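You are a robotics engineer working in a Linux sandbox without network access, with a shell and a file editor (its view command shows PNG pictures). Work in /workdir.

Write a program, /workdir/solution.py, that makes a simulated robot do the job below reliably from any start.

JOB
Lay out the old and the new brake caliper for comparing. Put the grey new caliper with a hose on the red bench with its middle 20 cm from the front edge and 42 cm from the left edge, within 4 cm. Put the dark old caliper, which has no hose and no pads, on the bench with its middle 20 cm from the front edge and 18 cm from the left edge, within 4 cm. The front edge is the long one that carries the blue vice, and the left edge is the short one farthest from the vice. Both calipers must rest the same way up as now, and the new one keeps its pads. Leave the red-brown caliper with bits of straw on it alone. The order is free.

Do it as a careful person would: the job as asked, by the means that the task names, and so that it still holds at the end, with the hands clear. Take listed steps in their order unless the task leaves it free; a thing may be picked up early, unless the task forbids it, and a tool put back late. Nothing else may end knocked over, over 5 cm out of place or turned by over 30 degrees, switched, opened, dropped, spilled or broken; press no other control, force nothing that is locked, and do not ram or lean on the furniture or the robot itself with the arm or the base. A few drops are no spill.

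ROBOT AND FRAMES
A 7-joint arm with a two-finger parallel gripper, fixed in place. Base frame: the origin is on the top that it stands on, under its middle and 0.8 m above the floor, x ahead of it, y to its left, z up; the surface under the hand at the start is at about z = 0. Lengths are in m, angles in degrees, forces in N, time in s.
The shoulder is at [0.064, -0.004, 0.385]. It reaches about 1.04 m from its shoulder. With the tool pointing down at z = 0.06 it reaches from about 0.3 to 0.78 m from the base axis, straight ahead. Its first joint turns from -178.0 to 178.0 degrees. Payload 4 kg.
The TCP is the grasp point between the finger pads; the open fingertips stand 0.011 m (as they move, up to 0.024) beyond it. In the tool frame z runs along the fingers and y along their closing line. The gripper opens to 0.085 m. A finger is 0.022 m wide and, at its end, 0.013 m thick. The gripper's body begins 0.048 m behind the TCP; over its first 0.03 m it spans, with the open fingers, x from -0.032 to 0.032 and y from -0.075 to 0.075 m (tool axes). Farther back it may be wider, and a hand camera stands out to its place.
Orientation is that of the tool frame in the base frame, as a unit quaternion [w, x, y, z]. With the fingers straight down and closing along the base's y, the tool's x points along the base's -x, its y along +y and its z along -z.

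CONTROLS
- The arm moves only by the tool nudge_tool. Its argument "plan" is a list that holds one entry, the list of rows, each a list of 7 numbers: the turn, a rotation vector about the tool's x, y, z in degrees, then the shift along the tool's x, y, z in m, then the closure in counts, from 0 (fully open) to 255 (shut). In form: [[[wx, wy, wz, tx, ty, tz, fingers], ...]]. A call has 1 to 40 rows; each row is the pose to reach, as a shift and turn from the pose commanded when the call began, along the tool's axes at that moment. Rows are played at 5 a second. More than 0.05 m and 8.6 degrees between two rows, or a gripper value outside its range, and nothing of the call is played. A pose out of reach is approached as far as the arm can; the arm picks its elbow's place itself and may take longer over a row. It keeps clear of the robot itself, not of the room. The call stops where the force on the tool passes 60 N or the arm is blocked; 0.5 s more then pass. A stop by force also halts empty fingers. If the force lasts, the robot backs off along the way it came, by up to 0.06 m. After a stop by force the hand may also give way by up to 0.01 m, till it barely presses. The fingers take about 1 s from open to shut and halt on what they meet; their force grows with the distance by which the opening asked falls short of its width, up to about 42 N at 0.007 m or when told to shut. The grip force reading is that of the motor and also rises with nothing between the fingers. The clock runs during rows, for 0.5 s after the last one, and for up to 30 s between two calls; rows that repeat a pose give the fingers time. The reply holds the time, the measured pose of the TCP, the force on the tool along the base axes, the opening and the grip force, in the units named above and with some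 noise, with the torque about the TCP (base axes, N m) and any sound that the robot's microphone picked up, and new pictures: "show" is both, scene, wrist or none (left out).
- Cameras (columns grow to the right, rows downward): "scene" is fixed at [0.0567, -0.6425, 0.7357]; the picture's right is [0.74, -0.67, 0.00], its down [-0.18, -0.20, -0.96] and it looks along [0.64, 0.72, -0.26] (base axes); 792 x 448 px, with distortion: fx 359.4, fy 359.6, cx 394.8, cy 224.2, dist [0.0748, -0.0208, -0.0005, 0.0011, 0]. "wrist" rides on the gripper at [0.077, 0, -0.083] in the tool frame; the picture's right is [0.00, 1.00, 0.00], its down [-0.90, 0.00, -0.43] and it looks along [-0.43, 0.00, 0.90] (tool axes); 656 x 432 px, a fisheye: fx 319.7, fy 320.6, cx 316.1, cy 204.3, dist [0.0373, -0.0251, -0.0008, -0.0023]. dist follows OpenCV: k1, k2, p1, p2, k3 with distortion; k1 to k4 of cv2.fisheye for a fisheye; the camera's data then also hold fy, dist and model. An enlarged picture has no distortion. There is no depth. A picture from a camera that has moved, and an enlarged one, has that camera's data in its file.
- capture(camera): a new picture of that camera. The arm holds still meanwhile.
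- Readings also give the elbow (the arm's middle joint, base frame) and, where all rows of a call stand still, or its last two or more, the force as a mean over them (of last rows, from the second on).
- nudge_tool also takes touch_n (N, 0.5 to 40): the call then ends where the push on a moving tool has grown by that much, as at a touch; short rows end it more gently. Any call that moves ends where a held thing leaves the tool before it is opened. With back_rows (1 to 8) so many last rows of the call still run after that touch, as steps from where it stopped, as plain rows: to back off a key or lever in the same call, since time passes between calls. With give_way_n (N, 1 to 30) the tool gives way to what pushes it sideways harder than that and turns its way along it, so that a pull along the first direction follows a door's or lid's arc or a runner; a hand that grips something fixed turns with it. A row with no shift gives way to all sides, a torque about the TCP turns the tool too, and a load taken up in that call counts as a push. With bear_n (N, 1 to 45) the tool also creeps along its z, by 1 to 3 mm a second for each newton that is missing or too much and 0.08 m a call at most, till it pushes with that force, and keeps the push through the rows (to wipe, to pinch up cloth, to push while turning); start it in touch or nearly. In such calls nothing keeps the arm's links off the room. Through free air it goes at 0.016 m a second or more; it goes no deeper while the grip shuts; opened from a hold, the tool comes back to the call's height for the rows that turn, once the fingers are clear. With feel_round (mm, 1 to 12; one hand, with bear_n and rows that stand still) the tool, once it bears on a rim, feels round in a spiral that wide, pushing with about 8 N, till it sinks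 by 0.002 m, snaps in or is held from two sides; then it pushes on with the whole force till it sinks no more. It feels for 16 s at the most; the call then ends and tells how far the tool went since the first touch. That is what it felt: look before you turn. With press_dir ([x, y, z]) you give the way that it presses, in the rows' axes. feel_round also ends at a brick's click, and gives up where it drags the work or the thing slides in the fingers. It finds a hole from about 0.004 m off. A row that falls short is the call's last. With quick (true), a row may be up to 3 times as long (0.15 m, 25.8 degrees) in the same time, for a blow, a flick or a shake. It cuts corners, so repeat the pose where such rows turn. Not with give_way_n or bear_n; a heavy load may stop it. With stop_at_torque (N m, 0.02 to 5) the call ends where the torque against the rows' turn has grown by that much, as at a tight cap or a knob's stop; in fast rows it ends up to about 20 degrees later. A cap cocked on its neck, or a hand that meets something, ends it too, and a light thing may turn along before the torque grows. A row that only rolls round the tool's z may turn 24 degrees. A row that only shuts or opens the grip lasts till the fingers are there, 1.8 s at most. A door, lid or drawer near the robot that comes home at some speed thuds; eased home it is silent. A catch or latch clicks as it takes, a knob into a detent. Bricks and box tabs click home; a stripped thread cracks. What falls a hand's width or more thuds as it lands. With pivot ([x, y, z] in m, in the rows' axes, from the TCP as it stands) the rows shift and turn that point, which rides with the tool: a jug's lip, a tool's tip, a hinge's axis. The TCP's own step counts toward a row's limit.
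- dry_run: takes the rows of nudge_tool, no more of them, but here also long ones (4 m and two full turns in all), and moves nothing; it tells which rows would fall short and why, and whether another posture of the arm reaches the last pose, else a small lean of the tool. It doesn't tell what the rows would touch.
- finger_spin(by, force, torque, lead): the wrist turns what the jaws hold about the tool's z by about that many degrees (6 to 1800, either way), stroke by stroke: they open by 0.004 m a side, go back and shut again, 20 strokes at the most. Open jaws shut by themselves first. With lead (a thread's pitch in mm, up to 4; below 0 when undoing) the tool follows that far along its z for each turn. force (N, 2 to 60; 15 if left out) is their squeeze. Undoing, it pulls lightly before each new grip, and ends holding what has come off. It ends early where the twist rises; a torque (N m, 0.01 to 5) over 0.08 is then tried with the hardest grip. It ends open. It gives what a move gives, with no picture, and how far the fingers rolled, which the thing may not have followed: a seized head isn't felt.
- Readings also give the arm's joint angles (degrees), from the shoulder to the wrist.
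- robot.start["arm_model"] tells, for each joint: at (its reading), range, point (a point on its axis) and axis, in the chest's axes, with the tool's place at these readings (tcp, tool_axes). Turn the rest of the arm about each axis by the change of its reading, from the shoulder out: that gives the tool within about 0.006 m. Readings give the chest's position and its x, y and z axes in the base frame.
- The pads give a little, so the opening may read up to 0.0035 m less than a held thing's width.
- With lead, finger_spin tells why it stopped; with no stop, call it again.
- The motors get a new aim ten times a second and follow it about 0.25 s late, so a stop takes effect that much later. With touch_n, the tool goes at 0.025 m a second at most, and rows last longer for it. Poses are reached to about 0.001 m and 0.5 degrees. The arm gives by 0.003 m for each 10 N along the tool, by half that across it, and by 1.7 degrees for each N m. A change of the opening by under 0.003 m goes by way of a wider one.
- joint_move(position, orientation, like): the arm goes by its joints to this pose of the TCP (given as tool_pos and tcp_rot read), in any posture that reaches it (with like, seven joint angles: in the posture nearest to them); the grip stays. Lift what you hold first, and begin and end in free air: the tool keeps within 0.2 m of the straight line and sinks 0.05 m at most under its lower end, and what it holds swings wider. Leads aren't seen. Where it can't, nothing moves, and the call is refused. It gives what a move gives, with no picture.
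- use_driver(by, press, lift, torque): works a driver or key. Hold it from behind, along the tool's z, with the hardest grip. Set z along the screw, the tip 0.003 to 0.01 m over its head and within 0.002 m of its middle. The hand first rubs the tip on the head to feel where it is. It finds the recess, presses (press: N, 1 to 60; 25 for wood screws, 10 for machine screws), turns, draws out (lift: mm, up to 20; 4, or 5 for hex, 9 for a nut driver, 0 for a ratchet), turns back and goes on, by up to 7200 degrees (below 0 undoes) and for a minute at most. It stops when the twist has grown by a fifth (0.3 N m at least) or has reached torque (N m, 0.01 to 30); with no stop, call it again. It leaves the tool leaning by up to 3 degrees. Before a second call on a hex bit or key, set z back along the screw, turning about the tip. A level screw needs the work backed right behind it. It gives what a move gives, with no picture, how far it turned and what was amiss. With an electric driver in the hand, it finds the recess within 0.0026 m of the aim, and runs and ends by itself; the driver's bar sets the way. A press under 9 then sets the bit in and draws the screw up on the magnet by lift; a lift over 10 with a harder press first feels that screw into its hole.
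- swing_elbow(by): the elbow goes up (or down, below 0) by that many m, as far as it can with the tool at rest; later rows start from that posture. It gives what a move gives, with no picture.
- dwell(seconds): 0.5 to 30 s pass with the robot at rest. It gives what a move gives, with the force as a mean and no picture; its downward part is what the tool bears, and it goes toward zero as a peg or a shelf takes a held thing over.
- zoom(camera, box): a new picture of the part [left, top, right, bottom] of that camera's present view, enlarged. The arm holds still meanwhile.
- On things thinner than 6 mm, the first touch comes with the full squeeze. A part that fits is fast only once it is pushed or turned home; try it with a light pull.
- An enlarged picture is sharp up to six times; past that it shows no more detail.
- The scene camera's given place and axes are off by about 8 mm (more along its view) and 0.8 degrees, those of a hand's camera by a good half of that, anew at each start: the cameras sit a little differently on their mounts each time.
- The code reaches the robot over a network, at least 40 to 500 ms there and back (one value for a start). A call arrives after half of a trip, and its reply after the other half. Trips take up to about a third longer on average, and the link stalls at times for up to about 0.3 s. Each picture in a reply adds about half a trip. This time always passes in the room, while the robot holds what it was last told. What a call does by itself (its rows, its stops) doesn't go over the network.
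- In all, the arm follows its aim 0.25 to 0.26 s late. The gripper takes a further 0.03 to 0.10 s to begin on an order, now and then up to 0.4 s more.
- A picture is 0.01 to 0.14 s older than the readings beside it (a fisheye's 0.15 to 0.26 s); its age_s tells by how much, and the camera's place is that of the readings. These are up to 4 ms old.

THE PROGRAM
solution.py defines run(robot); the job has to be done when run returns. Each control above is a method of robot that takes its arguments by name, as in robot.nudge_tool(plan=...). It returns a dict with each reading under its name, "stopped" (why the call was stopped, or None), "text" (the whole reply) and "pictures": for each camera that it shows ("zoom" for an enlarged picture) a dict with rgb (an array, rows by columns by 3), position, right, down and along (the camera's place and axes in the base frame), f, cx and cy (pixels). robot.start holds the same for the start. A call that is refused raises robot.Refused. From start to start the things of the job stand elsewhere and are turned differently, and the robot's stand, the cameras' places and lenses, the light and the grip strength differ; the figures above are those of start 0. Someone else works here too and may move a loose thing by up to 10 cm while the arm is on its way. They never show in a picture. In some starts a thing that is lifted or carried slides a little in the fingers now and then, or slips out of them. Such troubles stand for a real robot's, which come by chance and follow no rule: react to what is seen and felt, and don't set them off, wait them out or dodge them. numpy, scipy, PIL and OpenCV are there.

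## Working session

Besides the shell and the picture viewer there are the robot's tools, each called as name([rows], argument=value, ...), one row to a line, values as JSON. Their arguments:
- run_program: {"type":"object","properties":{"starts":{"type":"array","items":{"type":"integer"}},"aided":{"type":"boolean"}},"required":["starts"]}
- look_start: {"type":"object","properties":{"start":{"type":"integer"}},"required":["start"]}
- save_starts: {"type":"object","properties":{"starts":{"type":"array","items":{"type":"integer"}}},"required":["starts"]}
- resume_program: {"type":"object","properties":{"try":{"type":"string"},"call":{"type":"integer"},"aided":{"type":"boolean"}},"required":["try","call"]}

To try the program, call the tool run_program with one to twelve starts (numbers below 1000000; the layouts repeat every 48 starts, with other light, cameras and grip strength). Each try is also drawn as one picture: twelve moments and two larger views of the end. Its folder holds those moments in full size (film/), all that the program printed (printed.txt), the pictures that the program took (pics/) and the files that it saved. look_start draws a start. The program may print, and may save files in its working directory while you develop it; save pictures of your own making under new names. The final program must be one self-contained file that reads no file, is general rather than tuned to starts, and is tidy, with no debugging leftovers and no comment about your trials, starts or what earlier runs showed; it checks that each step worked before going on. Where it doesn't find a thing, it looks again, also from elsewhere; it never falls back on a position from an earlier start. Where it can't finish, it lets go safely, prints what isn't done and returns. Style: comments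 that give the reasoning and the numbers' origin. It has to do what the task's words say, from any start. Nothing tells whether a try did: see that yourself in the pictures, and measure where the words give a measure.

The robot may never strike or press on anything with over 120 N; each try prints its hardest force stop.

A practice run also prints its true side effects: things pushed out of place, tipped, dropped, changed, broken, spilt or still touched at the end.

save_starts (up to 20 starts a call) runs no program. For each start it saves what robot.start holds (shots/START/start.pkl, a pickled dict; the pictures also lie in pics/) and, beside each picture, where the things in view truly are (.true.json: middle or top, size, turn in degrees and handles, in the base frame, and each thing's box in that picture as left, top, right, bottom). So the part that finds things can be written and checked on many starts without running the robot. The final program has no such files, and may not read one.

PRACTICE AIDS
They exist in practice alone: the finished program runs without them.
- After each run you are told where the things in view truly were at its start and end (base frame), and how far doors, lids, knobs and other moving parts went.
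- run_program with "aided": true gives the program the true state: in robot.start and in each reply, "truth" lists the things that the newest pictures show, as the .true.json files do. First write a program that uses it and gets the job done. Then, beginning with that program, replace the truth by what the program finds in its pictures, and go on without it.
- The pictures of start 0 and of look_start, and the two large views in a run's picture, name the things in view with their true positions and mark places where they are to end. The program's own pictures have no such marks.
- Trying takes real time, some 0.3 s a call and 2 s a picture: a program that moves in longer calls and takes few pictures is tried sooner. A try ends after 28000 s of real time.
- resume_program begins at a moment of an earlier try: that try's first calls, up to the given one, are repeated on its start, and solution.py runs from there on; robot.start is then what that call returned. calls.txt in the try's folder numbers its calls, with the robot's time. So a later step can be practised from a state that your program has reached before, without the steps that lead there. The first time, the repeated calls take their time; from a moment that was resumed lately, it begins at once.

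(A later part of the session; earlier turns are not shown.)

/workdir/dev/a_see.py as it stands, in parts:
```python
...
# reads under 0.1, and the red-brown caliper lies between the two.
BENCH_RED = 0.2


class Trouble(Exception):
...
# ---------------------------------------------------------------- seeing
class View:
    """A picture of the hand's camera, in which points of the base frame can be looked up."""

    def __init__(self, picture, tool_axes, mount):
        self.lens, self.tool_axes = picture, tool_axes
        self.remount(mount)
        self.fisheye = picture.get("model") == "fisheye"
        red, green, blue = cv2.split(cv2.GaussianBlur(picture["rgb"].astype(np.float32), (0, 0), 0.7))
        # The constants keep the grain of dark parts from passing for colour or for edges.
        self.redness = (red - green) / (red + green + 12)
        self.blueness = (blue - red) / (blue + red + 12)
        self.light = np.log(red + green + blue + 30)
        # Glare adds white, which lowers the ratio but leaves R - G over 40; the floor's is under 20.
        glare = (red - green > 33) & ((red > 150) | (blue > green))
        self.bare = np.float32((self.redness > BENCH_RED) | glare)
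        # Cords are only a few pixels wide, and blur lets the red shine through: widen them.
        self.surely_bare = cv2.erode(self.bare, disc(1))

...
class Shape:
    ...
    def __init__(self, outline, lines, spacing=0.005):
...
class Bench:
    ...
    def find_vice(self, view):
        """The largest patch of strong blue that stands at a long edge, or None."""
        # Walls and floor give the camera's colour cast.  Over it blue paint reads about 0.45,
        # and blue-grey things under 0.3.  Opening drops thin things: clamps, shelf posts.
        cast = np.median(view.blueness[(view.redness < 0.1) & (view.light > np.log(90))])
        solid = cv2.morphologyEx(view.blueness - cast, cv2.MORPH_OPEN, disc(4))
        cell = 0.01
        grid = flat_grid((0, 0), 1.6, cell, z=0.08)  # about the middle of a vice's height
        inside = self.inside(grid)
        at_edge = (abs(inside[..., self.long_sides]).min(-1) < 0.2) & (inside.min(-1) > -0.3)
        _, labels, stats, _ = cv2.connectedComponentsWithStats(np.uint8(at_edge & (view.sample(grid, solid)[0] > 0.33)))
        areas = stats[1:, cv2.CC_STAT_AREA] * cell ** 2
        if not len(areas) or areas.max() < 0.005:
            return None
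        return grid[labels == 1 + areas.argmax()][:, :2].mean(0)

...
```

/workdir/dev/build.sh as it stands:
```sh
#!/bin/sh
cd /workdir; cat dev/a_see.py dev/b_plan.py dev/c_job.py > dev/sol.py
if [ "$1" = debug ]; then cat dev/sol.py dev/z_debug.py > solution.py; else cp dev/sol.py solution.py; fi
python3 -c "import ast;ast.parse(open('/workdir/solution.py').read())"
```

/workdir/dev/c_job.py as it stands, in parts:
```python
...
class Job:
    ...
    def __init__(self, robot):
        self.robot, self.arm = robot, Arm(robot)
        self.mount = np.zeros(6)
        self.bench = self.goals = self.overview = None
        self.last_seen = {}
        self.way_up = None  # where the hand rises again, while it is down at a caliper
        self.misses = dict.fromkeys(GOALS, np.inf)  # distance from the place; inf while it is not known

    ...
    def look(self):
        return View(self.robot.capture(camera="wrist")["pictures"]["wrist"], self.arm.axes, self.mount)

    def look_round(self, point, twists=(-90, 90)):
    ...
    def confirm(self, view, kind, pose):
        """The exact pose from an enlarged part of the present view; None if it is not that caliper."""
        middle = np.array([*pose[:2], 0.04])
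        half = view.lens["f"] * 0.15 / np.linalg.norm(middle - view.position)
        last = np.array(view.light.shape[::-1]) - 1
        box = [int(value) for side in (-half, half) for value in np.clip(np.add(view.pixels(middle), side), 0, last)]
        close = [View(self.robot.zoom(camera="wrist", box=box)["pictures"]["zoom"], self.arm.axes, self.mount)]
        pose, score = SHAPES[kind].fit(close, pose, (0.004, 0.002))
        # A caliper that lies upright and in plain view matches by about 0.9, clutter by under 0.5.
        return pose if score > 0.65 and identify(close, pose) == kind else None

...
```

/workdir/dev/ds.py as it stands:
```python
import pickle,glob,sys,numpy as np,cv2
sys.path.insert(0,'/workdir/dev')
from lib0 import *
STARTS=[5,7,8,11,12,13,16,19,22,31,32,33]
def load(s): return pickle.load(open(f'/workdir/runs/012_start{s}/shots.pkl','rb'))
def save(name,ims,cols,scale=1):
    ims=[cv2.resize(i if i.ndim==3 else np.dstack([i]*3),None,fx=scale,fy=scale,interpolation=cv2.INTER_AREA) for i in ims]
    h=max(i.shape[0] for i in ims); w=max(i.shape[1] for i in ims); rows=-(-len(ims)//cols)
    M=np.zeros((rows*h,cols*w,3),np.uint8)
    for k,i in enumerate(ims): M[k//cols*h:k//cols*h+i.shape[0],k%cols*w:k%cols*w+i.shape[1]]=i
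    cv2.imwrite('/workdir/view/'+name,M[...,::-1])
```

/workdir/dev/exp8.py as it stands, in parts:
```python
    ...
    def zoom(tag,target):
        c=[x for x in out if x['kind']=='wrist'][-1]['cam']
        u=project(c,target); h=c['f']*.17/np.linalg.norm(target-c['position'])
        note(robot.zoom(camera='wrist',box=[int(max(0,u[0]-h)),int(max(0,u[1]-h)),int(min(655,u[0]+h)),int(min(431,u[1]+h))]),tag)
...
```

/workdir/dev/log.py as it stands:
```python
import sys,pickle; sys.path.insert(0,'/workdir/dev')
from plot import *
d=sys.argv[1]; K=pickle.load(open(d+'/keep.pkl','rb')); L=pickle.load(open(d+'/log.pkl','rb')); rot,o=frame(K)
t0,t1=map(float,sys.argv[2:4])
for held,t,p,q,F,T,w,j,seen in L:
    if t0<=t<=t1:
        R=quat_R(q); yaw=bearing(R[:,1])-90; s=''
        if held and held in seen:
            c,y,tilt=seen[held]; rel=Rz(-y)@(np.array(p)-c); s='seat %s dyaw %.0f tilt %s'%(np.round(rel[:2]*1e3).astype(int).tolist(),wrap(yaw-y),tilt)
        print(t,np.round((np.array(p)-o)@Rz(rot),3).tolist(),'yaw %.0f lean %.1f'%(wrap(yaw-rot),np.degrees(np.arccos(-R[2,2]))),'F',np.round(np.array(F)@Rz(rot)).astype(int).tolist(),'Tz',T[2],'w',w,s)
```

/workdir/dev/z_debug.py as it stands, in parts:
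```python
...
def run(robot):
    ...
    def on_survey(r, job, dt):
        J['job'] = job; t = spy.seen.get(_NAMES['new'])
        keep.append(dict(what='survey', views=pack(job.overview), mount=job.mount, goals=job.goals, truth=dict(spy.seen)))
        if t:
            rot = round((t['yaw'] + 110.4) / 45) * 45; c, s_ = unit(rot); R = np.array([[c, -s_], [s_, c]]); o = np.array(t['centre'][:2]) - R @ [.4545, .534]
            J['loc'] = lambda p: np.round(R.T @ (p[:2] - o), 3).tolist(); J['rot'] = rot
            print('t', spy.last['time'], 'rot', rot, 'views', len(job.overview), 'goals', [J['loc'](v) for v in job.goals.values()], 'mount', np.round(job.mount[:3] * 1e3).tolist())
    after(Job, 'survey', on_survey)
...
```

run_program(starts=[66,128,116], aided=true)

```text
start 66: the program ran to its end; ended at 62 s after 32 calls; force stops 0; side effects: none; picture: runs/030_start66/film.png
truly, at the start (base frame, m): grey-brown brake caliper middle [0.455, 0.534, 0.036], turned -111.0 degrees; red workbench top top [0.23, -0.15, 0.0], turned -90.0 degrees; old dirty brake caliper middle [0.134, 0.589, 0.036], turned 32.0 degrees; red charger clamp middle [0.593, 0.502, 0.235], turned 25.0 degrees; red clamp lever middle [0.59, 0.501, 0.208], turned to 5.7 degrees (shut 0.0, open 24.0); black charger clamp middle [0.447, 0.396, 0.012], turned 56.0 degrees; brake hose middle [0.542, 0.52, 0.08], turned to -0.0 degrees (shut 0.0, open 50.0); brake hose middle [0.531, 0.514, 0.071], turned to 0.1 degrees (shut 0.0, open 50.0); black clamp lever middle [0.47, 0.379, 0.012], turned to -0.0 degrees (shut 0.0, open 24.0); hose fitting middle [0.522, 0.506, 0.061], turned to 0.0 degrees (shut 0.0, open 10.0); brake hose middle [0.555, 0.523, 0.088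], turned to 0.1 degrees (shut 0.0, open 50.0); spray button middle [0.391, 0.673, 0.214], slid to -0.0 (shut 0.0, open 0.003); brake hose middle [0.569, 0.526, 0.095], turned to -0.0 degrees (shut 0.0, open 50.0); brake hose middle [0.582, 0.531, 0.1], turned to 0.1 degrees (shut 0.0, open 50.0); clean new inner brake pad middle [0.437, 0.541, 0.041], turned -111.0 degrees; red clamp lead middle [0.439, 0.334, -0.009]
truly, at the end (base frame, m): grey-brown brake caliper middle [0.455, 0.534, 0.036], turned -111.0 degrees; red workbench top top [0.23, -0.15, 0.0], turned -90.0 degrees; old dirty brake caliper middle [0.134, 0.589, 0.036], turned 32.0 degrees; spray button middle [0.391, 0.673, 0.214], slid to -0.0 (shut 0.0, open 0.003); red charger clamp middle [0.593, 0.502, 0.235], turned 25.0 degrees; red clamp lever middle [0.59, 0.501, 0.208], turned to 5.7 degrees (shut 0.0, open 24.0)
truly, parts that move: red clamp lever turns from 0 (shut) to 24 (open) degrees: 5.7 at the start, 5.7 to 5.7 on the way, 5.7 at the end; brake hose turns from 0 (shut) to 50 (open) degrees: -0 at the start, -0 to -0 on the way, -0 at the end; brake hose turns from 0 (shut) to 50 (open) degrees: 0.1 at the start, 0.1 to 0.1 on the way, 0.1 at the end; black clamp lever turns from 0 (shut) to 24 (open) degrees: -0 at the start, -0 to -0 on the way, -0 at the end; hose fitting turns from 0 (shut) to 10 (open) degrees: 0 at the start, 0 to 0 on the way, 0 at the end; brake hose turns from 0 (shut) to 50 (open) degrees: 0.1 at the start, 0.1 to 0.1 on the way, 0.1 at the end; spray button slides from 0 (shut) to 3 (open) mm: -0 at the start, -0 to -0 on the way, -0 at the end; brake hose turns from 0 (shut) to 50 (open) degrees: -0 at the start, -0 to -0 on the way, -0 at the end
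Stopped: the blue vice was not found, so the bench's edges cannot be named.
Not done: the old caliper is not in its place.
Not done: the new caliper is not in its place.

start 128: the program ran to its end; ended at 253 s after 118 calls; force stops 0; side effects: none; picture: runs/030_start128/film.png
truly, at the start (base frame, m): grey-brown brake caliper middle [0.056, -0.699, 0.036], turned 115.0 degrees; old dirty brake caliper middle [0.32, -0.502, 0.036], turned 39.0 degrees; old dirty brake caliper bleed screw middle [0.293, -0.432, 0.039], turned to 0.0 degrees (shut 0.0, open 90.0); old dirty brake caliper piston middle [0.321, -0.502, 0.037], slid to 0.0084 (shut 0.0, open 0.016); spray button middle [0.199, -0.752, 0.214], slid to -0.0 (shut 0.0, open 0.003); clean new outer brake pad middle [0.117, -0.671, 0.041], turned 115.0 degrees; clean new inner brake pad middle [0.074, -0.691, 0.041], turned 115.0 degrees; brake cleaner can middle [0.199, -0.752, 0.103], turned 65.0 degrees; black charger clamp middle [-0.036, -0.596, 0.012], turned -79.0 degrees; red charger clamp middle [-0.064, -0.775, 0.235], turned -110.0 degrees; black clamp lever middle [-0.064, -0.6, 0.012], turned to -0.0 degrees (shut 0.0, open 24.0); red clamp lever middle [-0.063, -0.772, 0.208], turned to 5.7 degrees (shut 0.0, open 24.0); red clamp lead middle [-0.074, -0.546, -0.009]; hose fitting middle [-0.011, -0.727, 0.061], turned to 0.0 degrees (shut 0.0, open 10.0); brake hose middle [-0.012, -0.739, 0.071], turned to 0.1 degrees (shut 0.0, open 50.0); brake hose middle [-0.015, -0.751, 0.08], turned to -0.0 degrees (shut 0.0, open 50.0)
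truly, at the end (base frame, m): grey-brown brake caliper middle [0.195, -0.27, 0.036], turned 128.0 degrees; red workbench top top [-0.269, -0.057, 0.0], turned 135.0 degrees; old dirty brake caliper middle [0.366, -0.438, 0.036], turned 38.0 degrees; brake hose middle [0.132, -0.424, 0.111], turned to -0.0 degrees (shut 0.0, open 50.0); brake hose middle [0.125, -0.377, 0.101], turned to 0.5 degrees (shut 0.0, open 50.0); brake hose middle [0.129, -0.363, 0.095], turned to -0.2 degrees (shut 0.0, open 50.0); brake hose middle [0.134, -0.349, 0.088], turned to 0.5 degrees (shut 0.0, open 50.0); brake hose middle [0.137, -0.337, 0.08], turned to -0.2 degrees (shut 0.0, open 50.0); brake hose middle [0.138, -0.325, 0.071], turned to 0.6 degrees (shut 0.0, open 50.0); old dirty brake caliper bleed screw middle [0.339, -0.368, 0.039], turned to 0.0 degrees (shut 0.0, open 90.0); hose fitting middle [0.136, -0.313, 0.061], turned to 0.0 degrees (shut 0.0, open 10.0); grey-brown brake caliper left sleeve middle [0.205, -0.324, 0.035], slid to -0.0 (shut 0.0, open 0.058); clean new inner brake pad middle [0.21, -0.258, 0.041], turned 128.0 degrees; clean new outer brake pad middle [0.248, -0.229, 0.041], turned 128.0 degrees; old dirty brake caliper piston middle [0.366, -0.439, 0.037], slid to 0.0084 (shut 0.0, open 0.016); grey-brown brake caliper bleed screw middle [0.153, -0.331, 0.039], turned to 0.0 degrees (shut 0.0, open 90.0)
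truly, parts that move: old dirty brake caliper bleed screw turns from 0 (shut) to 90 (open) degrees: 0 at the start, 0 to 0 on the way, 0 at the end; old dirty brake caliper piston slides from 0 (shut) to 16 (open) mm: 8.4 at the start, 8.4 to 8.4 on the way, 8.4 at the end; spray button slides from 0 (shut) to 3 (open) mm: -0 at the start, -0 to -0 on the way, -0 at the end; black clamp lever turns from 0 (shut) to 24 (open) degrees: -0 at the start, -0 to -0 on the way, -0 at the end; red clamp lever turns from 0 (shut) to 24 (open) degrees: 5.7 at the start, 5.7 to 5.7 on the way, 5.7 at the end; hose fitting turns from 0 (shut) to 10 (open) degrees: 0 at the start, 0 to 0 on the way, 0 at the end; brake hose turns from 0 (shut) to 50 (open) degrees: 0.1 at the start, 0.1 to 0.2 on the way, 0.2 at the end; brake hose turns from 0 (shut) to 50 (open) degrees: -0 at the start, -0 to -0 on the way, -0 at the end
t 30.9 rot 225 views 7 goals [[0.05, 0.568], [0.051, 0.328]] mount [-7.0, 4.0, -4.0]
t 40.6 old located err [1.0, -0.0, 0]
  side 90 n 12 turn [-0.0, -0.0, -0.0, -0.0, -0.0] 4s
   hold z 0.0654 w 0.0615 F [-2.0, 4.0, 15.0] lag [1.0, -1.0, 8.0] j [-12.0, 88.0, -1.0]
   slid z 0.066 w 0.0612 F [-6.0, -7.0, 16.0] lag [-2.0, -10.0, 9.0] j [-9.0, 96.0, -9.0]
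t 111.7 new located err [1.0, 1.0, -1]
  side 90 n 66 turn [0.0, 0.0, 12.0, 14.0, 15.0] 3s
   hold z 0.0656 w 0.0616 F [0.0, 7.0, 12.0] lag [-2.0, 2.0, 8.0] j [-42.0, 26.0, 107.0]
  STOP stopped in row 5: the held thing left the tool; the commanded pose is now the measured one
Looking again: sliding the new caliper ended early: stopped in row 5: the held thing left the tool; the commanded pose is now the measured one.
t 173.6 new located err [-1.0, -1.0, 0]
  side 90 n 66 turn [-0.0, 0.0, 15.0, 15.0, 15.0] 5s
   hold z 0.0653 w 0.0616 F [-1.0, 11.0, 14.0] lag [-1.0, 0.0, 9.0] j [-31.0, 31.0, 106.0]
   slid z 0.0659 w 0.0617 F [-3.0, -12.0, 24.0] lag [-1.0, -10.0, 8.0] j [-0.0, 135.0, 56.0]
The old caliper lies upright 1 mm from its place.
The new caliper lies upright 0 mm from its place.
t 252.0 max j3 57.6 true ends [[0.053, 0.329], [0.051, 0.569]]

start 116: the program ran to its end; ended at 191 s after 89 calls; force stops 0; side effects: none; picture: runs/030_start116/film.png
truly, at the start (base frame, m): grey-brown brake caliper middle [0.455, 0.534, 0.036], turned -111.0 degrees; red workbench top top [0.23, -0.15, 0.0], turned -90.0 degrees; old dirty brake caliper middle [0.174, 0.58, 0.036], turned 177.0 degrees; red charger clamp middle [0.593, 0.502, 0.235], turned 25.0 degrees; red clamp lever middle [0.59, 0.501, 0.208], turned to 5.7 degrees (shut 0.0, open 24.0); car battery middle [0.535, 0.135, 0.096], turned -90.0 degrees; black clamp lever middle [0.47, 0.379, 0.012], turned to -0.0 degrees (shut 0.0, open 24.0); black charger clamp middle [0.447, 0.396, 0.012], turned 56.0 degrees; red clamp lead middle [0.439, 0.334, -0.009]; brake hose middle [0.555, 0.523, 0.088], turned to 0.1 degrees (shut 0.0, open 50.0); brake hose middle [0.542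, 0.52, 0.08], turned to -0.0 degrees (shut 0.0, open 50.0); brake hose middle [0.531, 0.514, 0.071], turned to 0.1 degrees (shut 0.0, open 50.0); brake hose middle [0.569, 0.526, 0.095], turned to -0.0 degrees (shut 0.0, open 50.0); hose fitting middle [0.522, 0.506, 0.061], turned to 0.0 degrees (shut 0.0, open 10.0); brake hose middle [0.582, 0.531, 0.1], turned to 0.1 degrees (shut 0.0, open 50.0); brake hose middle [0.619, 0.562, 0.109], turned to -0.0 degrees (shut 0.0, open 50.0)
truly, at the end (base frame, m): grey-brown brake caliper middle [0.061, 0.324, 0.036], turned -111.0 degrees; red workbench top top [0.23, -0.15, 0.0], turned -90.0 degrees; old dirty brake caliper middle [0.055, 0.566, 0.036], turned 174.0 degrees; brake hose middle [0.225, 0.348, 0.111], turned to -0.0 degrees (shut 0.0, open 50.0); brake hose middle [0.188, 0.318, 0.101], turned to 0.5 degrees (shut 0.0, open 50.0); brake hose middle [0.174, 0.314, 0.095], turned to -0.2 degrees (shut 0.0, open 50.0); brake hose middle [0.161, 0.311, 0.088], turned to 0.5 degrees (shut 0.0, open 50.0); brake hose middle [0.148, 0.308, 0.08], turned to -0.2 degrees (shut 0.0, open 50.0); old dirty brake caliper bleed screw middle [0.025, 0.497, 0.039], turned to 0.0 degrees (shut 0.0, open 90.0); brake hose middle [0.137, 0.302, 0.071], turned to 0.6 degrees (shut 0.0, open 50.0); clean new outer brake pad middle [-0.001, 0.348, 0.041], turned -111.0 degrees; clean new inner brake pad middle [0.043, 0.331, 0.041], turned -111.0 degrees; grey-brown brake caliper left sleeve middle [0.102, 0.36, 0.035], slid to -0.0 (shut 0.0, open 0.058); hose fitting middle [0.127, 0.295, 0.061], turned to 0.0 degrees (shut 0.0, open 10.0); old dirty brake caliper piston middle [0.055, 0.566, 0.037], slid to 0.0084 (shut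 0.0, open 0.016); grey-brown brake caliper bleed screw middle [0.135, 0.318, 0.039], turned to -0.0 degrees (shut 0.0, open 90.0)
truly, parts that move: red clamp lever turns from 0 (shut) to 24 (open) degrees: 5.7 at the start, 5.7 to 5.7 on the way, 5.7 at the end; black clamp lever turns from 0 (shut) to 24 (open) degrees: -0 at the start, -0 to -0 on the way, -0 at the end; brake hose turns from 0 (shut) to 50 (open) degrees: 0.1 at the start, 0.1 to 0.1 on the way, 0.1 at the end; brake hose turns from 0 (shut) to 50 (open) degrees: -0 at the start, -0.1 to -0 on the way, -0.1 at the end; brake hose turns from 0 (shut) to 50 (open) degrees: 0.1 at the start, 0.1 to 0.3 on the way, 0.3 at the end; brake hose turns from 0 (shut) to 50 (open) degrees: -0 at the start, -0 to -0 on the way, -0 at the end; hose fitting turns from 0 (shut) to 10 (open) degrees: 0 at the start, 0 to 0 on the way, 0 at the end; brake hose turns from 0 (shut) to 50 (open) degrees: 0.1 at the start, 0.1 to 0.2 on the way, 0.2 at the end
t 31.6 rot 0 views 7 goals [[0.056, 0.565], [0.057, 0.325]] mount [-0.0, -2.0, -5.0]
t 42.4 old located err [0.0, 1.0, 0]
  side 90 n 17 turn [0.0, -0.0, -0.0, -0.0, 0.0] 4s
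   hold z 0.0654 w 0.0616 F [-3.0, -3.0, 16.0] lag [-1.0, 1.0, 8.0] j [-24.0, 81.0, -13.0]
   slid z 0.067 w 0.0608 F [10.0, 2.0, 18.0] lag [9.0, 6.0, 10.0] j [-20.0, 88.0, -28.0]
t 114.7 new located err [1.0, -0.0, 0]
  side 90 n 68 turn [-0.0, 0.0, 9.0, 9.0, -0.0] 3s
   hold z 0.0657 w 0.0616 F [-4.0, -7.0, 15.0] lag [1.0, -2.0, 8.0] j [-28.0, 46.0, 96.0]
   slid z 0.0673 w 0.0597 F [11.0, 3.0, 18.0] lag [7.0, 3.0, 10.0] j [-2.0, 133.0, 38.0]
The old caliper lies upright 3 mm from its place.
The new caliper lies upright 3 mm from its place.
t 190.1 max j3 54.4 true ends [[0.06, 0.324], [0.054, 0.566]]
```

```bash
cd /workdir; python3 - <<'EOF'
import cv2, numpy as np, glob
fs=sorted(glob.glob('runs/030_start66/pics/*wrist.png')); print(len(fs))
ims=[]
for f in fs[1:10]:
    im=cv2.resize(cv2.imread(f),(459,302)); cv2.putText(im,f.split('/')[-1][:3],(30,30),0,1,(0,255,255),2); ims.append(im)
cv2.imwrite('view/a.png',np.vstack([np.hstack(ims[i:i+3]) for i in (0,3,6)]))
EOF
python3 dev/log.py runs/030_start128 115 150
```

```text
15
115.3 [0.252, 0.431, 0.33] yaw 142 lean 0.1 F [-1, 1, 0] Tz 0.05 w 0.0852 
120.2 [0.251, 0.432, 0.331] yaw -73 lean 0.4 F [0, 0, 0] Tz 0.03 w 0.0852 
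122.0 [0.251, 0.432, 0.33] yaw -37 lean 0.5 F [0, -1, 0] Tz 0.02 w 0.0852 
127.5 [0.419, 0.5, 0.331] yaw -21 lean 0.3 F [0, 0, 0] Tz -0.01 w 0.0852 
137.4 [0.452, 0.532, 0.12] yaw -21 lean 0.1 F [0, 0, 0] Tz 0.01 w 0.0763 
140.3 [0.484, 0.523, 0.09] yaw -21 lean 0.1 F [0, 0, -1] Tz 0.03 w 0.0763 
142.6 [0.486, 0.525, 0.064] yaw -20 lean 0.6 F [-1, 1, 3] Tz 0.01 w 0.0733 
144.4 [0.486, 0.522, 0.066] yaw -21 lean 0.4 F [-4, -3, 13] Tz 0.02 w 0.0616 
145.5 [0.486, 0.522, 0.066] yaw -21 lean 0.4 F [-5, -5, 12] Tz 0.3 w 0.0616 
147.3 [0.473, 0.522, 0.067] yaw -21 lean 1.0 F [-7, -4, 4] Tz 0.03 w 0.0603 seat [0, 28] dyaw 91 tilt 0
148.3 [0.473, 0.522, 0.067] yaw -21 lean 1.0 F [-7, -3, 5] Tz -0.09 w 0.0603 seat [0, 28] dyaw 91 tilt 0
```

View /workdir/view/a.png

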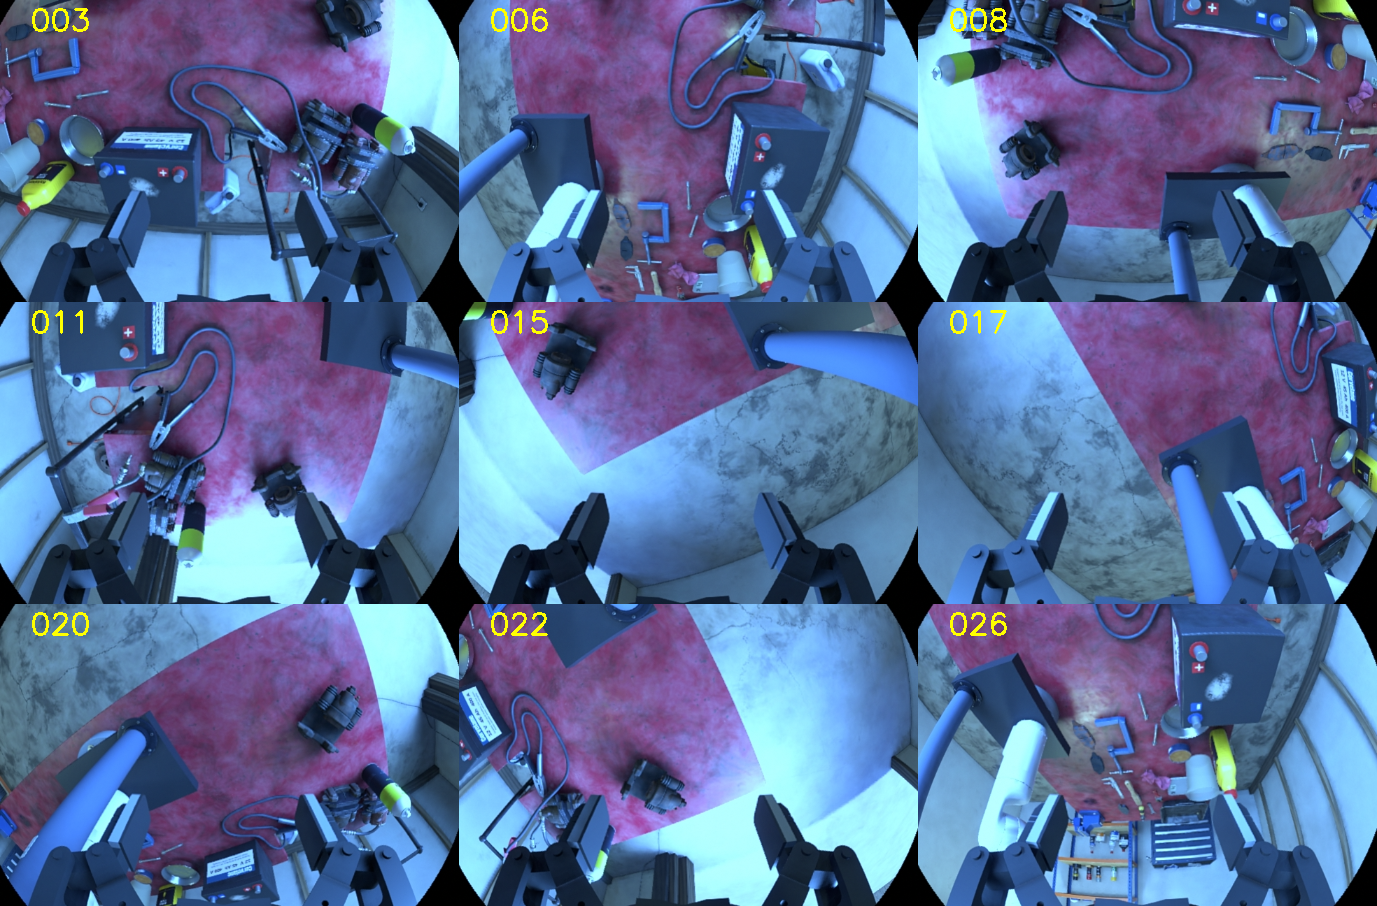

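```bash
cd /workdir; cat > dev/t22.py <<'EOF'
import sys,pickle,glob; sys.path.insert(0,'/workdir/dev')
from sol import *
def neutral(rgb, q=15):
    px=cv2.GaussianBlur(rgb.astype(np.float32),(0,0),2).reshape(-1,3)
    px=px[(px.min(1)>20)&(px.max(1)<235)]
    tint=np.log(px/px[:,1:2])
    grey=tint[abs(tint[:,0]-np.percentile(tint[:,0],q))<0.2]
    return np.median(grey,0), len(grey)
rows=[]
for d in glob.glob('/workdir/shots/*'):
    n=int(d.split('/')[-1]); s=pickle.load(open(d+'/start.pkl','rb')); rgb=s['pictures']['wrist']['rgb']
    t,c=neutral(rgb)
    px=cv2.GaussianBlur(rgb.astype(np.float32),(0,0),2).reshape(-1,3); px=px[(px.min(1)>20)&(px.max(1)<235)]
    ti=np.log(px/px[:,1:2]); b=np.median(ti[ti[:,0]>t[0]+0.5],0)
    rows.append((n,t[0],t[2],b[0],b[2],b[0]-t[0],b[2]-t[2],c))
R=np.array(rows)
for i,k in enumerate(['grey RG','grey BG','bench RG','bench BG','bal RG','bal BG','count'],1):
    o=R[np.argsort(R[:,i])]
    print(k,'median %.3f sd %.3f'%(np.median(o[:,i]),o[:,i].std()),'| low',[(int(a[0]),round(float(a[i]),2)) for a in o[:4]],'| high',[(int(a[0]),round(float(a[i]),2)) for a in o[-4:]])
# spread between pictures of one run
for d in ['030_start66','030_start128','030_start116','025_start26']:
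    T=np.array([neutral(cv2.imread(f)[...,::-1])[0] for f in sorted(glob.glob(f'/workdir/runs/{d}/pics/*wrist.png'))])
    print(d,'first',T[0].round(2),'median',np.median(T,0).round(2),'min',T.min(0).round(2),'max',T.max(0).round(2))
EOF
python3 dev/t22.py; cat dev/t20.py dev/t18.py; sed -n 1,14p dev/plot.py
```

```text
grey RG median -0.033 sd 0.052 | low [(66, -0.48), (105, -0.17), (76, -0.11), (121, -0.09)] | high [(22, 0.04), (5, 0.04), (80, 0.05), (78, 0.07)]
grey BG median 0.178 sd 0.044 | low [(78, 0.09), (79, 0.11), (52, 0.11), (1, 0.11)] | high [(119, 0.26), (14, 0.26), (105, 0.28), (66, 0.4)]
bench RG median 0.776 sd 0.061 | low [(66, 0.32), (105, 0.66), (11, 0.69), (123, 0.69)] | high [(100, 0.85), (5, 0.86), (28, 0.86), (78, 0.88)]
bench BG median 0.350 sd 0.031 | low [(122, 0.28), (50, 0.29), (106, 0.29), (18, 0.29)] | high [(0, 0.4), (121, 0.41), (105, 0.42), (66, 0.56)]
bal RG median 0.811 sd 0.038 | low [(104, 0.71), (8, 0.72), (32, 0.72), (56, 0.72)] | high [(23, 0.85), (4, 0.86), (25, 0.86), (69, 0.87)]
bal BG median 0.157 sd 0.041 | low [(65, 0.08), (11, 0.09), (87, 0.09), (51, 0.1)] | high [(61, 0.24), (70, 0.24), (52, 0.24), (121, 0.25)]
count median 127844.500 sd 22529.499 | low [(51, 88778.0), (14, 91246.0), (63, 92488.0), (38, 94453.0)] | high [(33, 179147.0), (123, 180332.0), (50, 182193.0), (18, 185018.0)]
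030_start66 first [-0.48  0.    0.4 ] median [-0.44  0.    0.36] min [-0.49  0.    0.3 ] max [-0.41  0.    0.41]
030_start128 first [0.02 0.   0.17] median [-0.04  0.    0.2 ] min [-0.08  0.    0.14] max [0.03 0.   0.28]
030_start116 first [-0.05  0.    0.17] median [-0.04  0.    0.15] min [-0.09  0.    0.09] max [-0.01  0.    0.29]
025_start26 first [-0.06  0.    0.24] median [-0.04  0.    0.2 ] min [-0.08  0.    0.16] max [-0.01  0.    0.29]
import sys; sys.path.insert(0,'dev')
from plot import *
for d in sorted(glob.glob('runs/01[789]_*')):
    K=pickle.load(open(f'{d}/keep.pkl','rb')); rot,o=frame(K); k=K[0]
    V=[View(*v,k['mount']) for v in k['views']]; c=Bench(V)
    g=c.goals(c.find_vice(V[4]),V[-2:])
    print(d[5:],[np.round(1e3*(((np.r_[g[n],0]-o)@Rz(rot))[:2]-t)).tolist() for n,t in (('old',(.05,.57)),('new',(.05,.33)))],'ang %.1f'%((bearing(c.outward[0])-rot+45)%90-45))
import sys; sys.path.insert(0,'dev')
from plot import *
N={'new':'grey-brown brake caliper','old':'old dirty brake caliper'}
for d in sys.argv[1:]:
    K=pickle.load(open(f'runs/{d}/keep.pkl','rb')); rot,o=frame(K); k=K[0]
    V=[View(*v,k['mount']) for v in k['views']]; b=Bench(V)
    for kind in N:
        t=k['truth'][N[kind]]; t0=time.time()
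        print(d,kind,[int(100*np.linalg.norm(q-t['centre'][:2])) for q in likely_spots(V,b,kind,k['goals'][kind])],'%.0fs'%(time.time()-t0))
import sys,time; sys.path.insert(0,'/workdir/dev')
from ds import *
import sol
from sol import *
def frame(K):
    t=K[0]['truth']['grey-brown brake caliper']; rot=round((t['yaw']+110.4)/45)*45
    return rot,np.array([*t['centre'][:2],0])-Rz(rot)@[.4545,.534,0]
def draw(K,k,replan=False):
    rot,o=frame(K); views=[View(*v,k['mount']) for v in k['views']]; made=[]
    real=sol.Clearance
    class C(real):
        def __init__(s,*a): real.__init__(s,*a); made.append(s)
    sol.Clearance=C
    try: route,side=next(sol.plan_routes(views,k['kind'],k['start'],k['goal']))
```

```bash
cd /workdir; python3 - <<'EOF'
def sub(path, old, new):
    s = open(path).read(); assert s.count(old) == 1, (path, old, s.count(old)); open(path, 'w').write(s.replace(old, new))
a, b, c = 'dev/a_see.py', 'dev/b_plan.py', 'dev/c_job.py'
sub(a, '''BENCH_RED = 0.2
''', '''BENCH_RED = 0.2
GREY = np.array([0.97, 1.0, 1.2])  # R : G : B of the fingers, floor and walls, for which those figures hold
''')
sub(a, '''class View:
''', '''def white_balance(rgb):
    """Gains for R, G and B that take out the camera's colour cast."""
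    pixels = cv2.GaussianBlur(rgb.astype(np.float32), (0, 0), 2).reshape(-1, 3)
    pixels = pixels[(pixels.min(1) > 20) & (pixels.max(1) < 235)]  # black and burnt-out ones have no colour
    tints = np.log(pixels / pixels[:, 1:2])
    # The fingers alone fill a sixth of the picture, so the least red sixth is grey.  The
    # bench's tint lies 0.8 above that.
    grey = tints[abs(tints[:, 0] - np.percentile(tints[:, 0], 15)) < 0.2]
    return GREY / np.exp(np.median(grey, axis=0))


class View:
''')
sub(a, '''    def __init__(self, picture, tool_axes, mount):
''', '''    def __init__(self, picture, tool_axes, mount, gains):
''')
sub(a, '''        red, green, blue = cv2.split(cv2.GaussianBlur(picture["rgb"].astype(np.float32), (0, 0), 0.7))
''', '''        balanced = np.float32(np.minimum(picture["rgb"] * gains, 255))
        red, green, blue = cv2.split(cv2.GaussianBlur(balanced, (0, 0), 0.7))
''')
sub(a, '''        # Walls and floor give the camera's colour cast.  Over it blue paint reads about 0.45,
        # and blue-grey things under 0.3.  Opening drops thin things: clamps, shelf posts.
''', '''        # Walls and floor give the blueness of grey.  Over it blue paint reads about 0.45, and
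        # blue-grey things under 0.3.  Opening drops thin things: clamps, shelf posts.
''')
sub(c, '''        self.mount = np.zeros(6)
''', '''        self.mount, self.gains = np.zeros(6), white_balance(robot.start["pictures"]["wrist"]["rgb"])
''')
sub(c, '''        return View(self.robot.capture(camera="wrist")["pictures"]["wrist"], self.arm.axes, self.mount)
''', '''        picture = self.robot.capture(camera="wrist")["pictures"]["wrist"]
        return View(picture, self.arm.axes, self.mount, self.gains)
''')
sub(c, '''        close = [View(self.robot.zoom(camera="wrist", box=box)["pictures"]["zoom"], self.arm.axes, self.mount)]
''', '''        picture = self.robot.zoom(camera="wrist", box=box)["pictures"]["zoom"]
        close = [View(picture, self.arm.axes, self.mount, self.gains)]
''')
sub('dev/z_debug.py', "'mount', np.round(job.mount[:3] * 1e3).tolist())", "'mount', np.round(job.mount[:3] * 1e3).tolist(), 'gains', job.gains.round(2).tolist())")
EOF
dev/build.sh debug
```

```text
(no output)
```

save_starts(starts=[144,145,146,147,148,149,150,151,152,153,154,155,156,157,158,159,160,161,162,163])

```text
shots/144: start.pkl, pics/000_scene.true.json, pics/000_wrist.true.json
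shots/145: start.pkl, pics/000_scene.true.json, pics/000_wrist.true.json
shots/146: start.pkl, pics/000_scene.true.json, pics/000_wrist.true.json
shots/147: start.pkl, pics/000_scene.true.json, pics/000_wrist.true.json
shots/148: start.pkl, pics/000_scene.true.json, pics/000_wrist.true.json
shots/149: start.pkl, pics/000_scene.true.json, pics/000_wrist.true.json
shots/150: start.pkl, pics/000_scene.true.json, pics/000_wrist.true.json
shots/151: start.pkl, pics/000_scene.true.json, pics/000_wrist.true.json
shots/152: start.pkl, pics/000_scene.true.json, pics/000_wrist.true.json
shots/153: start.pkl, pics/000_scene.true.json, pics/000_wrist.true.json
shots/154: start.pkl, pics/000_scene.true.json, pics/000_wrist.true.json
shots/155: start.pkl, pics/000_scene.true.json, pics/000_wrist.true.json
shots/156: start.pkl, pics/000_scene.true.json, pics/000_wrist.true.json
shots/157: start.pkl, pics/000_scene.true.json, pics/000_wrist.true.json
shots/158: start.pkl, pics/000_scene.true.json, pics/000_wrist.true.json
shots/159: start.pkl, pics/000_scene.true.json, pics/000_wrist.true.json
shots/160: start.pkl, pics/000_scene.true.json, pics/000_wrist.true.json
shots/161: start.pkl, pics/000_scene.true.json, pics/000_wrist.true.json
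shots/162: start.pkl, pics/000_scene.true.json, pics/000_wrist.true.json
shots/163: start.pkl, pics/000_scene.true.json, pics/000_wrist.true.json
```

save_starts(starts=[164,165,166,167,168,169,170,171,172,173,174,175,176,177,178,179,180,181,182,183])

```text
shots/164: start.pkl, pics/000_scene.true.json, pics/000_wrist.true.json
shots/165: start.pkl, pics/000_scene.true.json, pics/000_wrist.true.json
shots/166: start.pkl, pics/000_scene.true.json, pics/000_wrist.true.json
shots/167: start.pkl, pics/000_scene.true.json, pics/000_wrist.true.json
shots/168: start.pkl, pics/000_scene.true.json, pics/000_wrist.true.json
shots/169: start.pkl, pics/000_scene.true.json, pics/000_wrist.true.json
shots/170: start.pkl, pics/000_scene.true.json, pics/000_wrist.true.json
shots/171: start.pkl, pics/000_scene.true.json, pics/000_wrist.true.json
shots/172: start.pkl, pics/000_scene.true.json, pics/000_wrist.true.json
shots/173: start.pkl, pics/000_scene.true.json, pics/000_wrist.true.json
shots/174: start.pkl, pics/000_scene.true.json, pics/000_wrist.true.json
shots/175: start.pkl, pics/000_scene.true.json, pics/000_wrist.true.json
shots/176: start.pkl, pics/000_scene.true.json, pics/000_wrist.true.json
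shots/177: start.pkl, pics/000_scene.true.json, pics/000_wrist.true.json
shots/178: start.pkl, pics/000_scene.true.json, pics/000_wrist.true.json
shots/179: start.pkl, pics/000_scene.true.json, pics/000_wrist.true.json
shots/180: start.pkl, pics/000_scene.true.json, pics/000_wrist.true.json
shots/181: start.pkl, pics/000_scene.true.json, pics/000_wrist.true.json
shots/182: start.pkl, pics/000_scene.true.json, pics/000_wrist.true.json
shots/183: start.pkl, pics/000_scene.true.json, pics/000_wrist.true.json
```

save_starts(starts=[192,193,194,195,196,197,198,199,200,201,202,203,204,205,206,207,208,209,210,211])

```text
shots/192: start.pkl, pics/000_scene.true.json, pics/000_wrist.true.json
shots/193: start.pkl, pics/000_scene.true.json, pics/000_wrist.true.json
shots/194: start.pkl, pics/000_scene.true.json, pics/000_wrist.true.json
shots/195: start.pkl, pics/000_scene.true.json, pics/000_wrist.true.json
shots/196: start.pkl, pics/000_scene.true.json, pics/000_wrist.true.json
shots/197: start.pkl, pics/000_scene.true.json, pics/000_wrist.true.json
shots/198: start.pkl, pics/000_scene.true.json, pics/000_wrist.true.json
shots/199: start.pkl, pics/000_scene.true.json, pics/000_wrist.true.json
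shots/200: start.pkl, pics/000_scene.true.json, pics/000_wrist.true.json
shots/201: start.pkl, pics/000_scene.true.json, pics/000_wrist.true.json
shots/202: start.pkl, pics/000_scene.true.json, pics/000_wrist.true.json
shots/203: start.pkl, pics/000_scene.true.json, pics/000_wrist.true.json
shots/204: start.pkl, pics/000_scene.true.json, pics/000_wrist.true.json
shots/205: start.pkl, pics/000_scene.true.json, pics/000_wrist.true.json
shots/206: start.pkl, pics/000_scene.true.json, pics/000_wrist.true.json
shots/207: start.pkl, pics/000_scene.true.json, pics/000_wrist.true.json
shots/208: start.pkl, pics/000_scene.true.json, pics/000_wrist.true.json
shots/209: start.pkl, pics/000_scene.true.json, pics/000_wrist.true.json
shots/210: start.pkl, pics/000_scene.true.json, pics/000_wrist.true.json
shots/211: start.pkl, pics/000_scene.true.json, pics/000_wrist.true.json
```

save_starts(starts=[212,213,214,215,216,217,218,219,220,221,222,223,224,225,226,227,228,229,230,231])

```text
shots/212: start.pkl, pics/000_scene.true.json, pics/000_wrist.true.json
shots/213: start.pkl, pics/000_scene.true.json, pics/000_wrist.true.json
shots/214: start.pkl, pics/000_scene.true.json, pics/000_wrist.true.json
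shots/215: start.pkl, pics/000_scene.true.json, pics/000_wrist.true.json
shots/216: start.pkl, pics/000_scene.true.json, pics/000_wrist.true.json
shots/217: start.pkl, pics/000_scene.true.json, pics/000_wrist.true.json
shots/218: start.pkl, pics/000_scene.true.json, pics/000_wrist.true.json
shots/219: start.pkl, pics/000_scene.true.json, pics/000_wrist.true.json
shots/220: start.pkl, pics/000_scene.true.json, pics/000_wrist.true.json
shots/221: start.pkl, pics/000_scene.true.json, pics/000_wrist.true.json
shots/222: start.pkl, pics/000_scene.true.json, pics/000_wrist.true.json
shots/223: start.pkl, pics/000_scene.true.json, pics/000_wrist.true.json
shots/224: start.pkl, pics/000_scene.true.json, pics/000_wrist.true.json
shots/225: start.pkl, pics/000_scene.true.json, pics/000_wrist.true.json
shots/226: start.pkl, pics/000_scene.true.json, pics/000_wrist.true.json
shots/227: start.pkl, pics/000_scene.true.json, pics/000_wrist.true.json
shots/228: start.pkl, pics/000_scene.true.json, pics/000_wrist.true.json
shots/229: start.pkl, pics/000_scene.true.json, pics/000_wrist.true.json
shots/230: start.pkl, pics/000_scene.true.json, pics/000_wrist.true.json
shots/231: start.pkl, pics/000_scene.true.json, pics/000_wrist.true.json
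```

run_program(starts=[66], aided=true)

```text
start 66: the program ran to its end; ended at 245 s after 118 calls; force stops 0; side effects: none; picture: runs/035_start66/film.png
truly, at the start (base frame, m): grey-brown brake caliper middle [0.455, 0.534, 0.036], turned -111.0 degrees; red workbench top top [0.23, -0.15, 0.0], turned -90.0 degrees; old dirty brake caliper middle [0.134, 0.589, 0.036], turned 32.0 degrees; red charger clamp middle [0.593, 0.502, 0.235], turned 25.0 degrees; red clamp lever middle [0.59, 0.501, 0.208], turned to 5.7 degrees (shut 0.0, open 24.0); black charger clamp middle [0.447, 0.396, 0.012], turned 56.0 degrees; brake hose middle [0.542, 0.52, 0.08], turned to -0.0 degrees (shut 0.0, open 50.0); brake hose middle [0.531, 0.514, 0.071], turned to 0.1 degrees (shut 0.0, open 50.0); black clamp lever middle [0.47, 0.379, 0.012], turned to -0.0 degrees (shut 0.0, open 24.0); hose fitting middle [0.522, 0.506, 0.061], turned to 0.0 degrees (shut 0.0, open 10.0); brake hose middle [0.555, 0.523, 0.088], turned to 0.1 degrees (shut 0.0, open 50.0); spray button middle [0.391, 0.673, 0.214], slid to -0.0 (shut 0.0, open 0.003); brake hose middle [0.569, 0.526, 0.095], turned to -0.0 degrees (shut 0.0, open 50.0); brake hose middle [0.582, 0.531, 0.1], turned to 0.1 degrees (shut 0.0, open 50.0); clean new inner brake pad middle [0.437, 0.541, 0.041], turned -111.0 degrees; red clamp lead middle [0.439, 0.334, -0.009]
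truly, at the end (base frame, m): grey-brown brake caliper middle [0.053, 0.331, 0.036], turned -103.0 degrees; red workbench top top [0.23, -0.15, 0.0], turned -90.0 degrees; old dirty brake caliper middle [0.046, 0.57, 0.036], turned 33.0 degrees; brake hose middle [0.212, 0.38, 0.111], turned to -0.0 degrees (shut 0.0, open 50.0); brake hose middle [0.18, 0.345, 0.101], turned to 0.5 degrees (shut 0.0, open 50.0); brake hose middle [0.167, 0.339, 0.095], turned to -0.2 degrees (shut 0.0, open 50.0); brake hose middle [0.154, 0.334, 0.088], turned to 0.5 degrees (shut 0.0, open 50.0); brake hose middle [0.142, 0.329, 0.08], turned to -0.1 degrees (shut 0.0, open 50.0); brake hose middle [0.132, 0.321, 0.071], turned to 0.5 degrees (shut 0.0, open 50.0); grey-brown brake caliper left sleeve middle [0.089, 0.373, 0.035], slid to -0.0 (shut 0.0, open 0.058); hose fitting middle [0.124, 0.313, 0.061], turned to 0.0 degrees (shut 0.0, open 10.0); clean new inner brake pad middle [0.035, 0.335, 0.041], turned -103.0 degrees; clean new outer brake pad middle [-0.012, 0.345, 0.041], turned -103.0 degrees; old dirty brake caliper piston middle [0.047, 0.569, 0.037], slid to 0.0084 (shut 0.0, open 0.016); grey-brown brake caliper bleed screw middle [0.128, 0.337, 0.039], turned to 0.0 degrees (shut 0.0, open 90.0); grey-brown brake caliper right sleeve middle [0.067, 0.278, 0.035], slid to -0.0 (shut 0.0, open 0.058)
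truly, parts that move: red clamp lever turns from 0 (shut) to 24 (open) degrees: 5.7 at the start, 5.7 to 5.7 on the way, 5.7 at the end; brake hose turns from 0 (shut) to 50 (open) degrees: -0 at the start, -0.1 to -0 on the way, -0.1 at the end; brake hose turns from 0 (shut) to 50 (open) degrees: 0.1 at the start, 0.1 to 0.3 on the way, 0.3 at the end; black clamp lever turns from 0 (shut) to 24 (open) degrees: -0 at the start, -0 to -0 on the way, -0 at the end; hose fitting turns from 0 (shut) to 10 (open) degrees: 0 at the start, 0 to 0 on the way, 0 at the end; brake hose turns from 0 (shut) to 50 (open) degrees: 0.1 at the start, 0.1 to 0.1 on the way, 0.1 at the end; spray button slides from 0 (shut) to 3 (open) mm: -0 at the start, -0 to -0 on the way, -0 at the end; brake hose turns from 0 (shut) to 50 (open) degrees: -0 at the start, -0 to -0 on the way, -0 at the end
t 32.7 rot 0 views 7 goals [[0.049, 0.568], [0.049, 0.329]] mount [5.0, 0.0, -1.0] gains [1.56, 1.0, 0.8]
t 44.1 old located err [1.0, 1.0, 0]
  side 90 n 13 turn [-0.0, -0.0, 0.0, 0.0, -0.0] 3s
   hold z 0.0662 w 0.0608 F [0.0, -3.0, 16.0] lag [-0.0, 2.0, 10.0] j [6.0, 66.0, -138.0]
   slid z 0.0677 w 0.0598 F [-2.0, 8.0, 13.0] lag [-5.0, 11.0, 11.0] j [8.0, 75.0, -145.0]
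t 120.6 new located err [1.0, -1.0, 0]
  side 90 n 70 turn [-0.0, 1.0, 13.0, 13.0, -0.0] 3s
   hold z 0.0658 w 0.0612 F [-4.0, -6.0, 15.0] lag [-1.0, -1.0, 8.0] j [-26.0, 46.0, 96.0]
Looking again: sliding the new caliper ended early: stopped in row 10: the force on the tool changed by as much as was asked; the commanded pose now lies on the row's line, as far along as the tool got.
t 203.0 new located err [0.0, 0.0, 0]
  side 90 n 12 turn [0.0, 0.0, 0.0, 0.0, 0.0] 3s
   hold z 0.0654 w 0.0615 F [-0.0, -4.0, 19.0] lag [0.0, -2.0, 6.0] j [-12.0, 124.0, 57.0]
   slid z 0.0673 w 0.06 F [8.0, 7.0, 15.0] lag [3.0, 8.0, 8.0] j [-4.0, 131.0, 45.0]
The old caliper lies upright 4 mm from its place.
The new caliper lies upright 3 mm from its place.
t 243.1 max j3 49.9 true ends [[0.052, 0.331], [0.046, 0.57]]
```

```bash
cd /workdir; python3 - <<'EOF'
import pickle, numpy as np, glob
for d in ['runs/035_start66']:
    L=pickle.load(open(d+'/log.pkl','rb')); print(d); tp=0
    for held,t,p,q,F,T,w,j,seen in L:
        if held and held.startswith('grey') and p[2]<0.08 and t<195: print('  ',t,'dt %.1f'%(t-tp),np.round(p,3).tolist(),'r %.3f'%np.hypot(p[0]-.06,p[1]),np.round(F).tolist(),T,w,np.round(j).astype(int).tolist(), seen[held])
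        tp=t
EOF
python3 dev/t22.py | head -7
```

```text
runs/035_start66
   161.6 dt 3.7 [0.427, 0.527, 0.068] r 0.643 [10.0, -2.0, 13.0] [0.36, -0.3, -0.11] 0.0592 [45, 68, -25, 60, 28, 56, 88] ([0.402, 0.538, 0.036], -112.0, 0)
   165.4 dt 3.8 [0.35, 0.531, 0.069] r 0.605 [16.0, 1.0, 15.0] [0.01, -0.01, -0.21] 0.0586 [50, 63, -24, 71, 29, 50, 78] ([0.325, 0.542, 0.036], -111.0, 0)
   168.5 dt 3.1 [0.294, 0.512, 0.069] r 0.563 [10.0, 12.0, 11.0] [0.53, -0.08, -0.42] 0.0593 [52, 59, -24, 83, 32, 42, 78] ([0.267, 0.52, 0.036], -104.0, 0)
   172.0 dt 3.5 [0.252, 0.456, 0.069] r 0.494 [8.0, 11.0, 15.0] [0.62, -0.07, -0.37] 0.0593 [52, 54, -23, 99, 35, 32, 75] ([0.225, 0.462, 0.036], -99.0, 0)
   175.9 dt 3.9 [0.204, 0.389, 0.068] r 0.415 [6.0, 10.0, 18.0] [0.69, -0.04, -0.32] 0.0595 [57, 48, -17, 115, 39, 20, 66] ([0.178, 0.394, 0.036], -99.0, 0)
   179.8 dt 3.9 [0.155, 0.339, 0.068] r 0.352 [0.0, -0.0, 1.0] [0.0, -0.05, 0.04] 0.0595 [68, 44, -8, 127, 39, 10, 55] ([0.129, 0.345, 0.036], -102.0, 0)
   180.8 dt 1.0 [0.155, 0.339, 0.068] r 0.352 [-2.0, -1.0, 1.0] [0.05, 0.03, -0.04] 0.0595 [68, 44, -8, 127, 39, 10, 55] ([0.129, 0.345, 0.036], -102.0, 0)
   182.4 dt 1.6 [0.156, 0.339, 0.067] r 0.352 [-0.0, -0.0, 1.0] [-0.05, -0.01, -0.01] 0.0765 [68, 45, -8, 126, 39, 10, 56] ([0.129, 0.345, 0.036], -102.0, 0)
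grey RG median -0.031 sd 0.048 | low [(66, -0.48), (167, -0.27), (105, -0.17), (217, -0.15)] | high [(160, 0.04), (5, 0.04), (80, 0.05), (78, 0.07)]
grey BG median 0.181 sd 0.045 | low [(176, 0.07), (78, 0.09), (212, 0.11), (229, 0.11)] | high [(105, 0.28), (210, 0.3), (167, 0.36), (66, 0.4)]
bench RG median 0.769 sd 0.055 | low [(66, 0.32), (167, 0.61), (156, 0.63), (105, 0.66)] | high [(100, 0.85), (5, 0.86), (28, 0.86), (78, 0.88)]
bench BG median 0.350 sd 0.031 | low [(226, 0.25), (122, 0.28), (50, 0.29), (163, 0.29)] | high [(121, 0.41), (105, 0.42), (167, 0.47), (66, 0.56)]
bal RG median 0.804 sd 0.039 | low [(104, 0.71), (152, 0.71), (214, 0.71), (8, 0.72)] | high [(4, 0.86), (25, 0.86), (69, 0.87), (167, 0.88)]
bal BG median 0.157 sd 0.041 | low [(65, 0.08), (205, 0.08), (11, 0.09), (210, 0.09)] | high [(52, 0.24), (121, 0.25), (212, 0.26), (176, 0.27)]
count median 128447.500 sd 22716.044 | low [(193, 86310.0), (144, 87671.0), (51, 88778.0), (14, 91246.0)] | high [(123, 180332.0), (50, 182193.0), (18, 185018.0), (226, 209113.0)]
```

```bash
cd /workdir; dev/build.sh; awk 'length > 120 {print FILENAME": "FNR": "length}' solution.py; tail -5 solution.py
```

```text
    for kind, miss in job.misses.items():
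        if miss < TOLERANCE:
            print(f"The {kind} caliper lies upright {miss * 1000:.0f} mm from its place.")
        else:
            print(f"Not done: the {kind} caliper is not in its place.")
```

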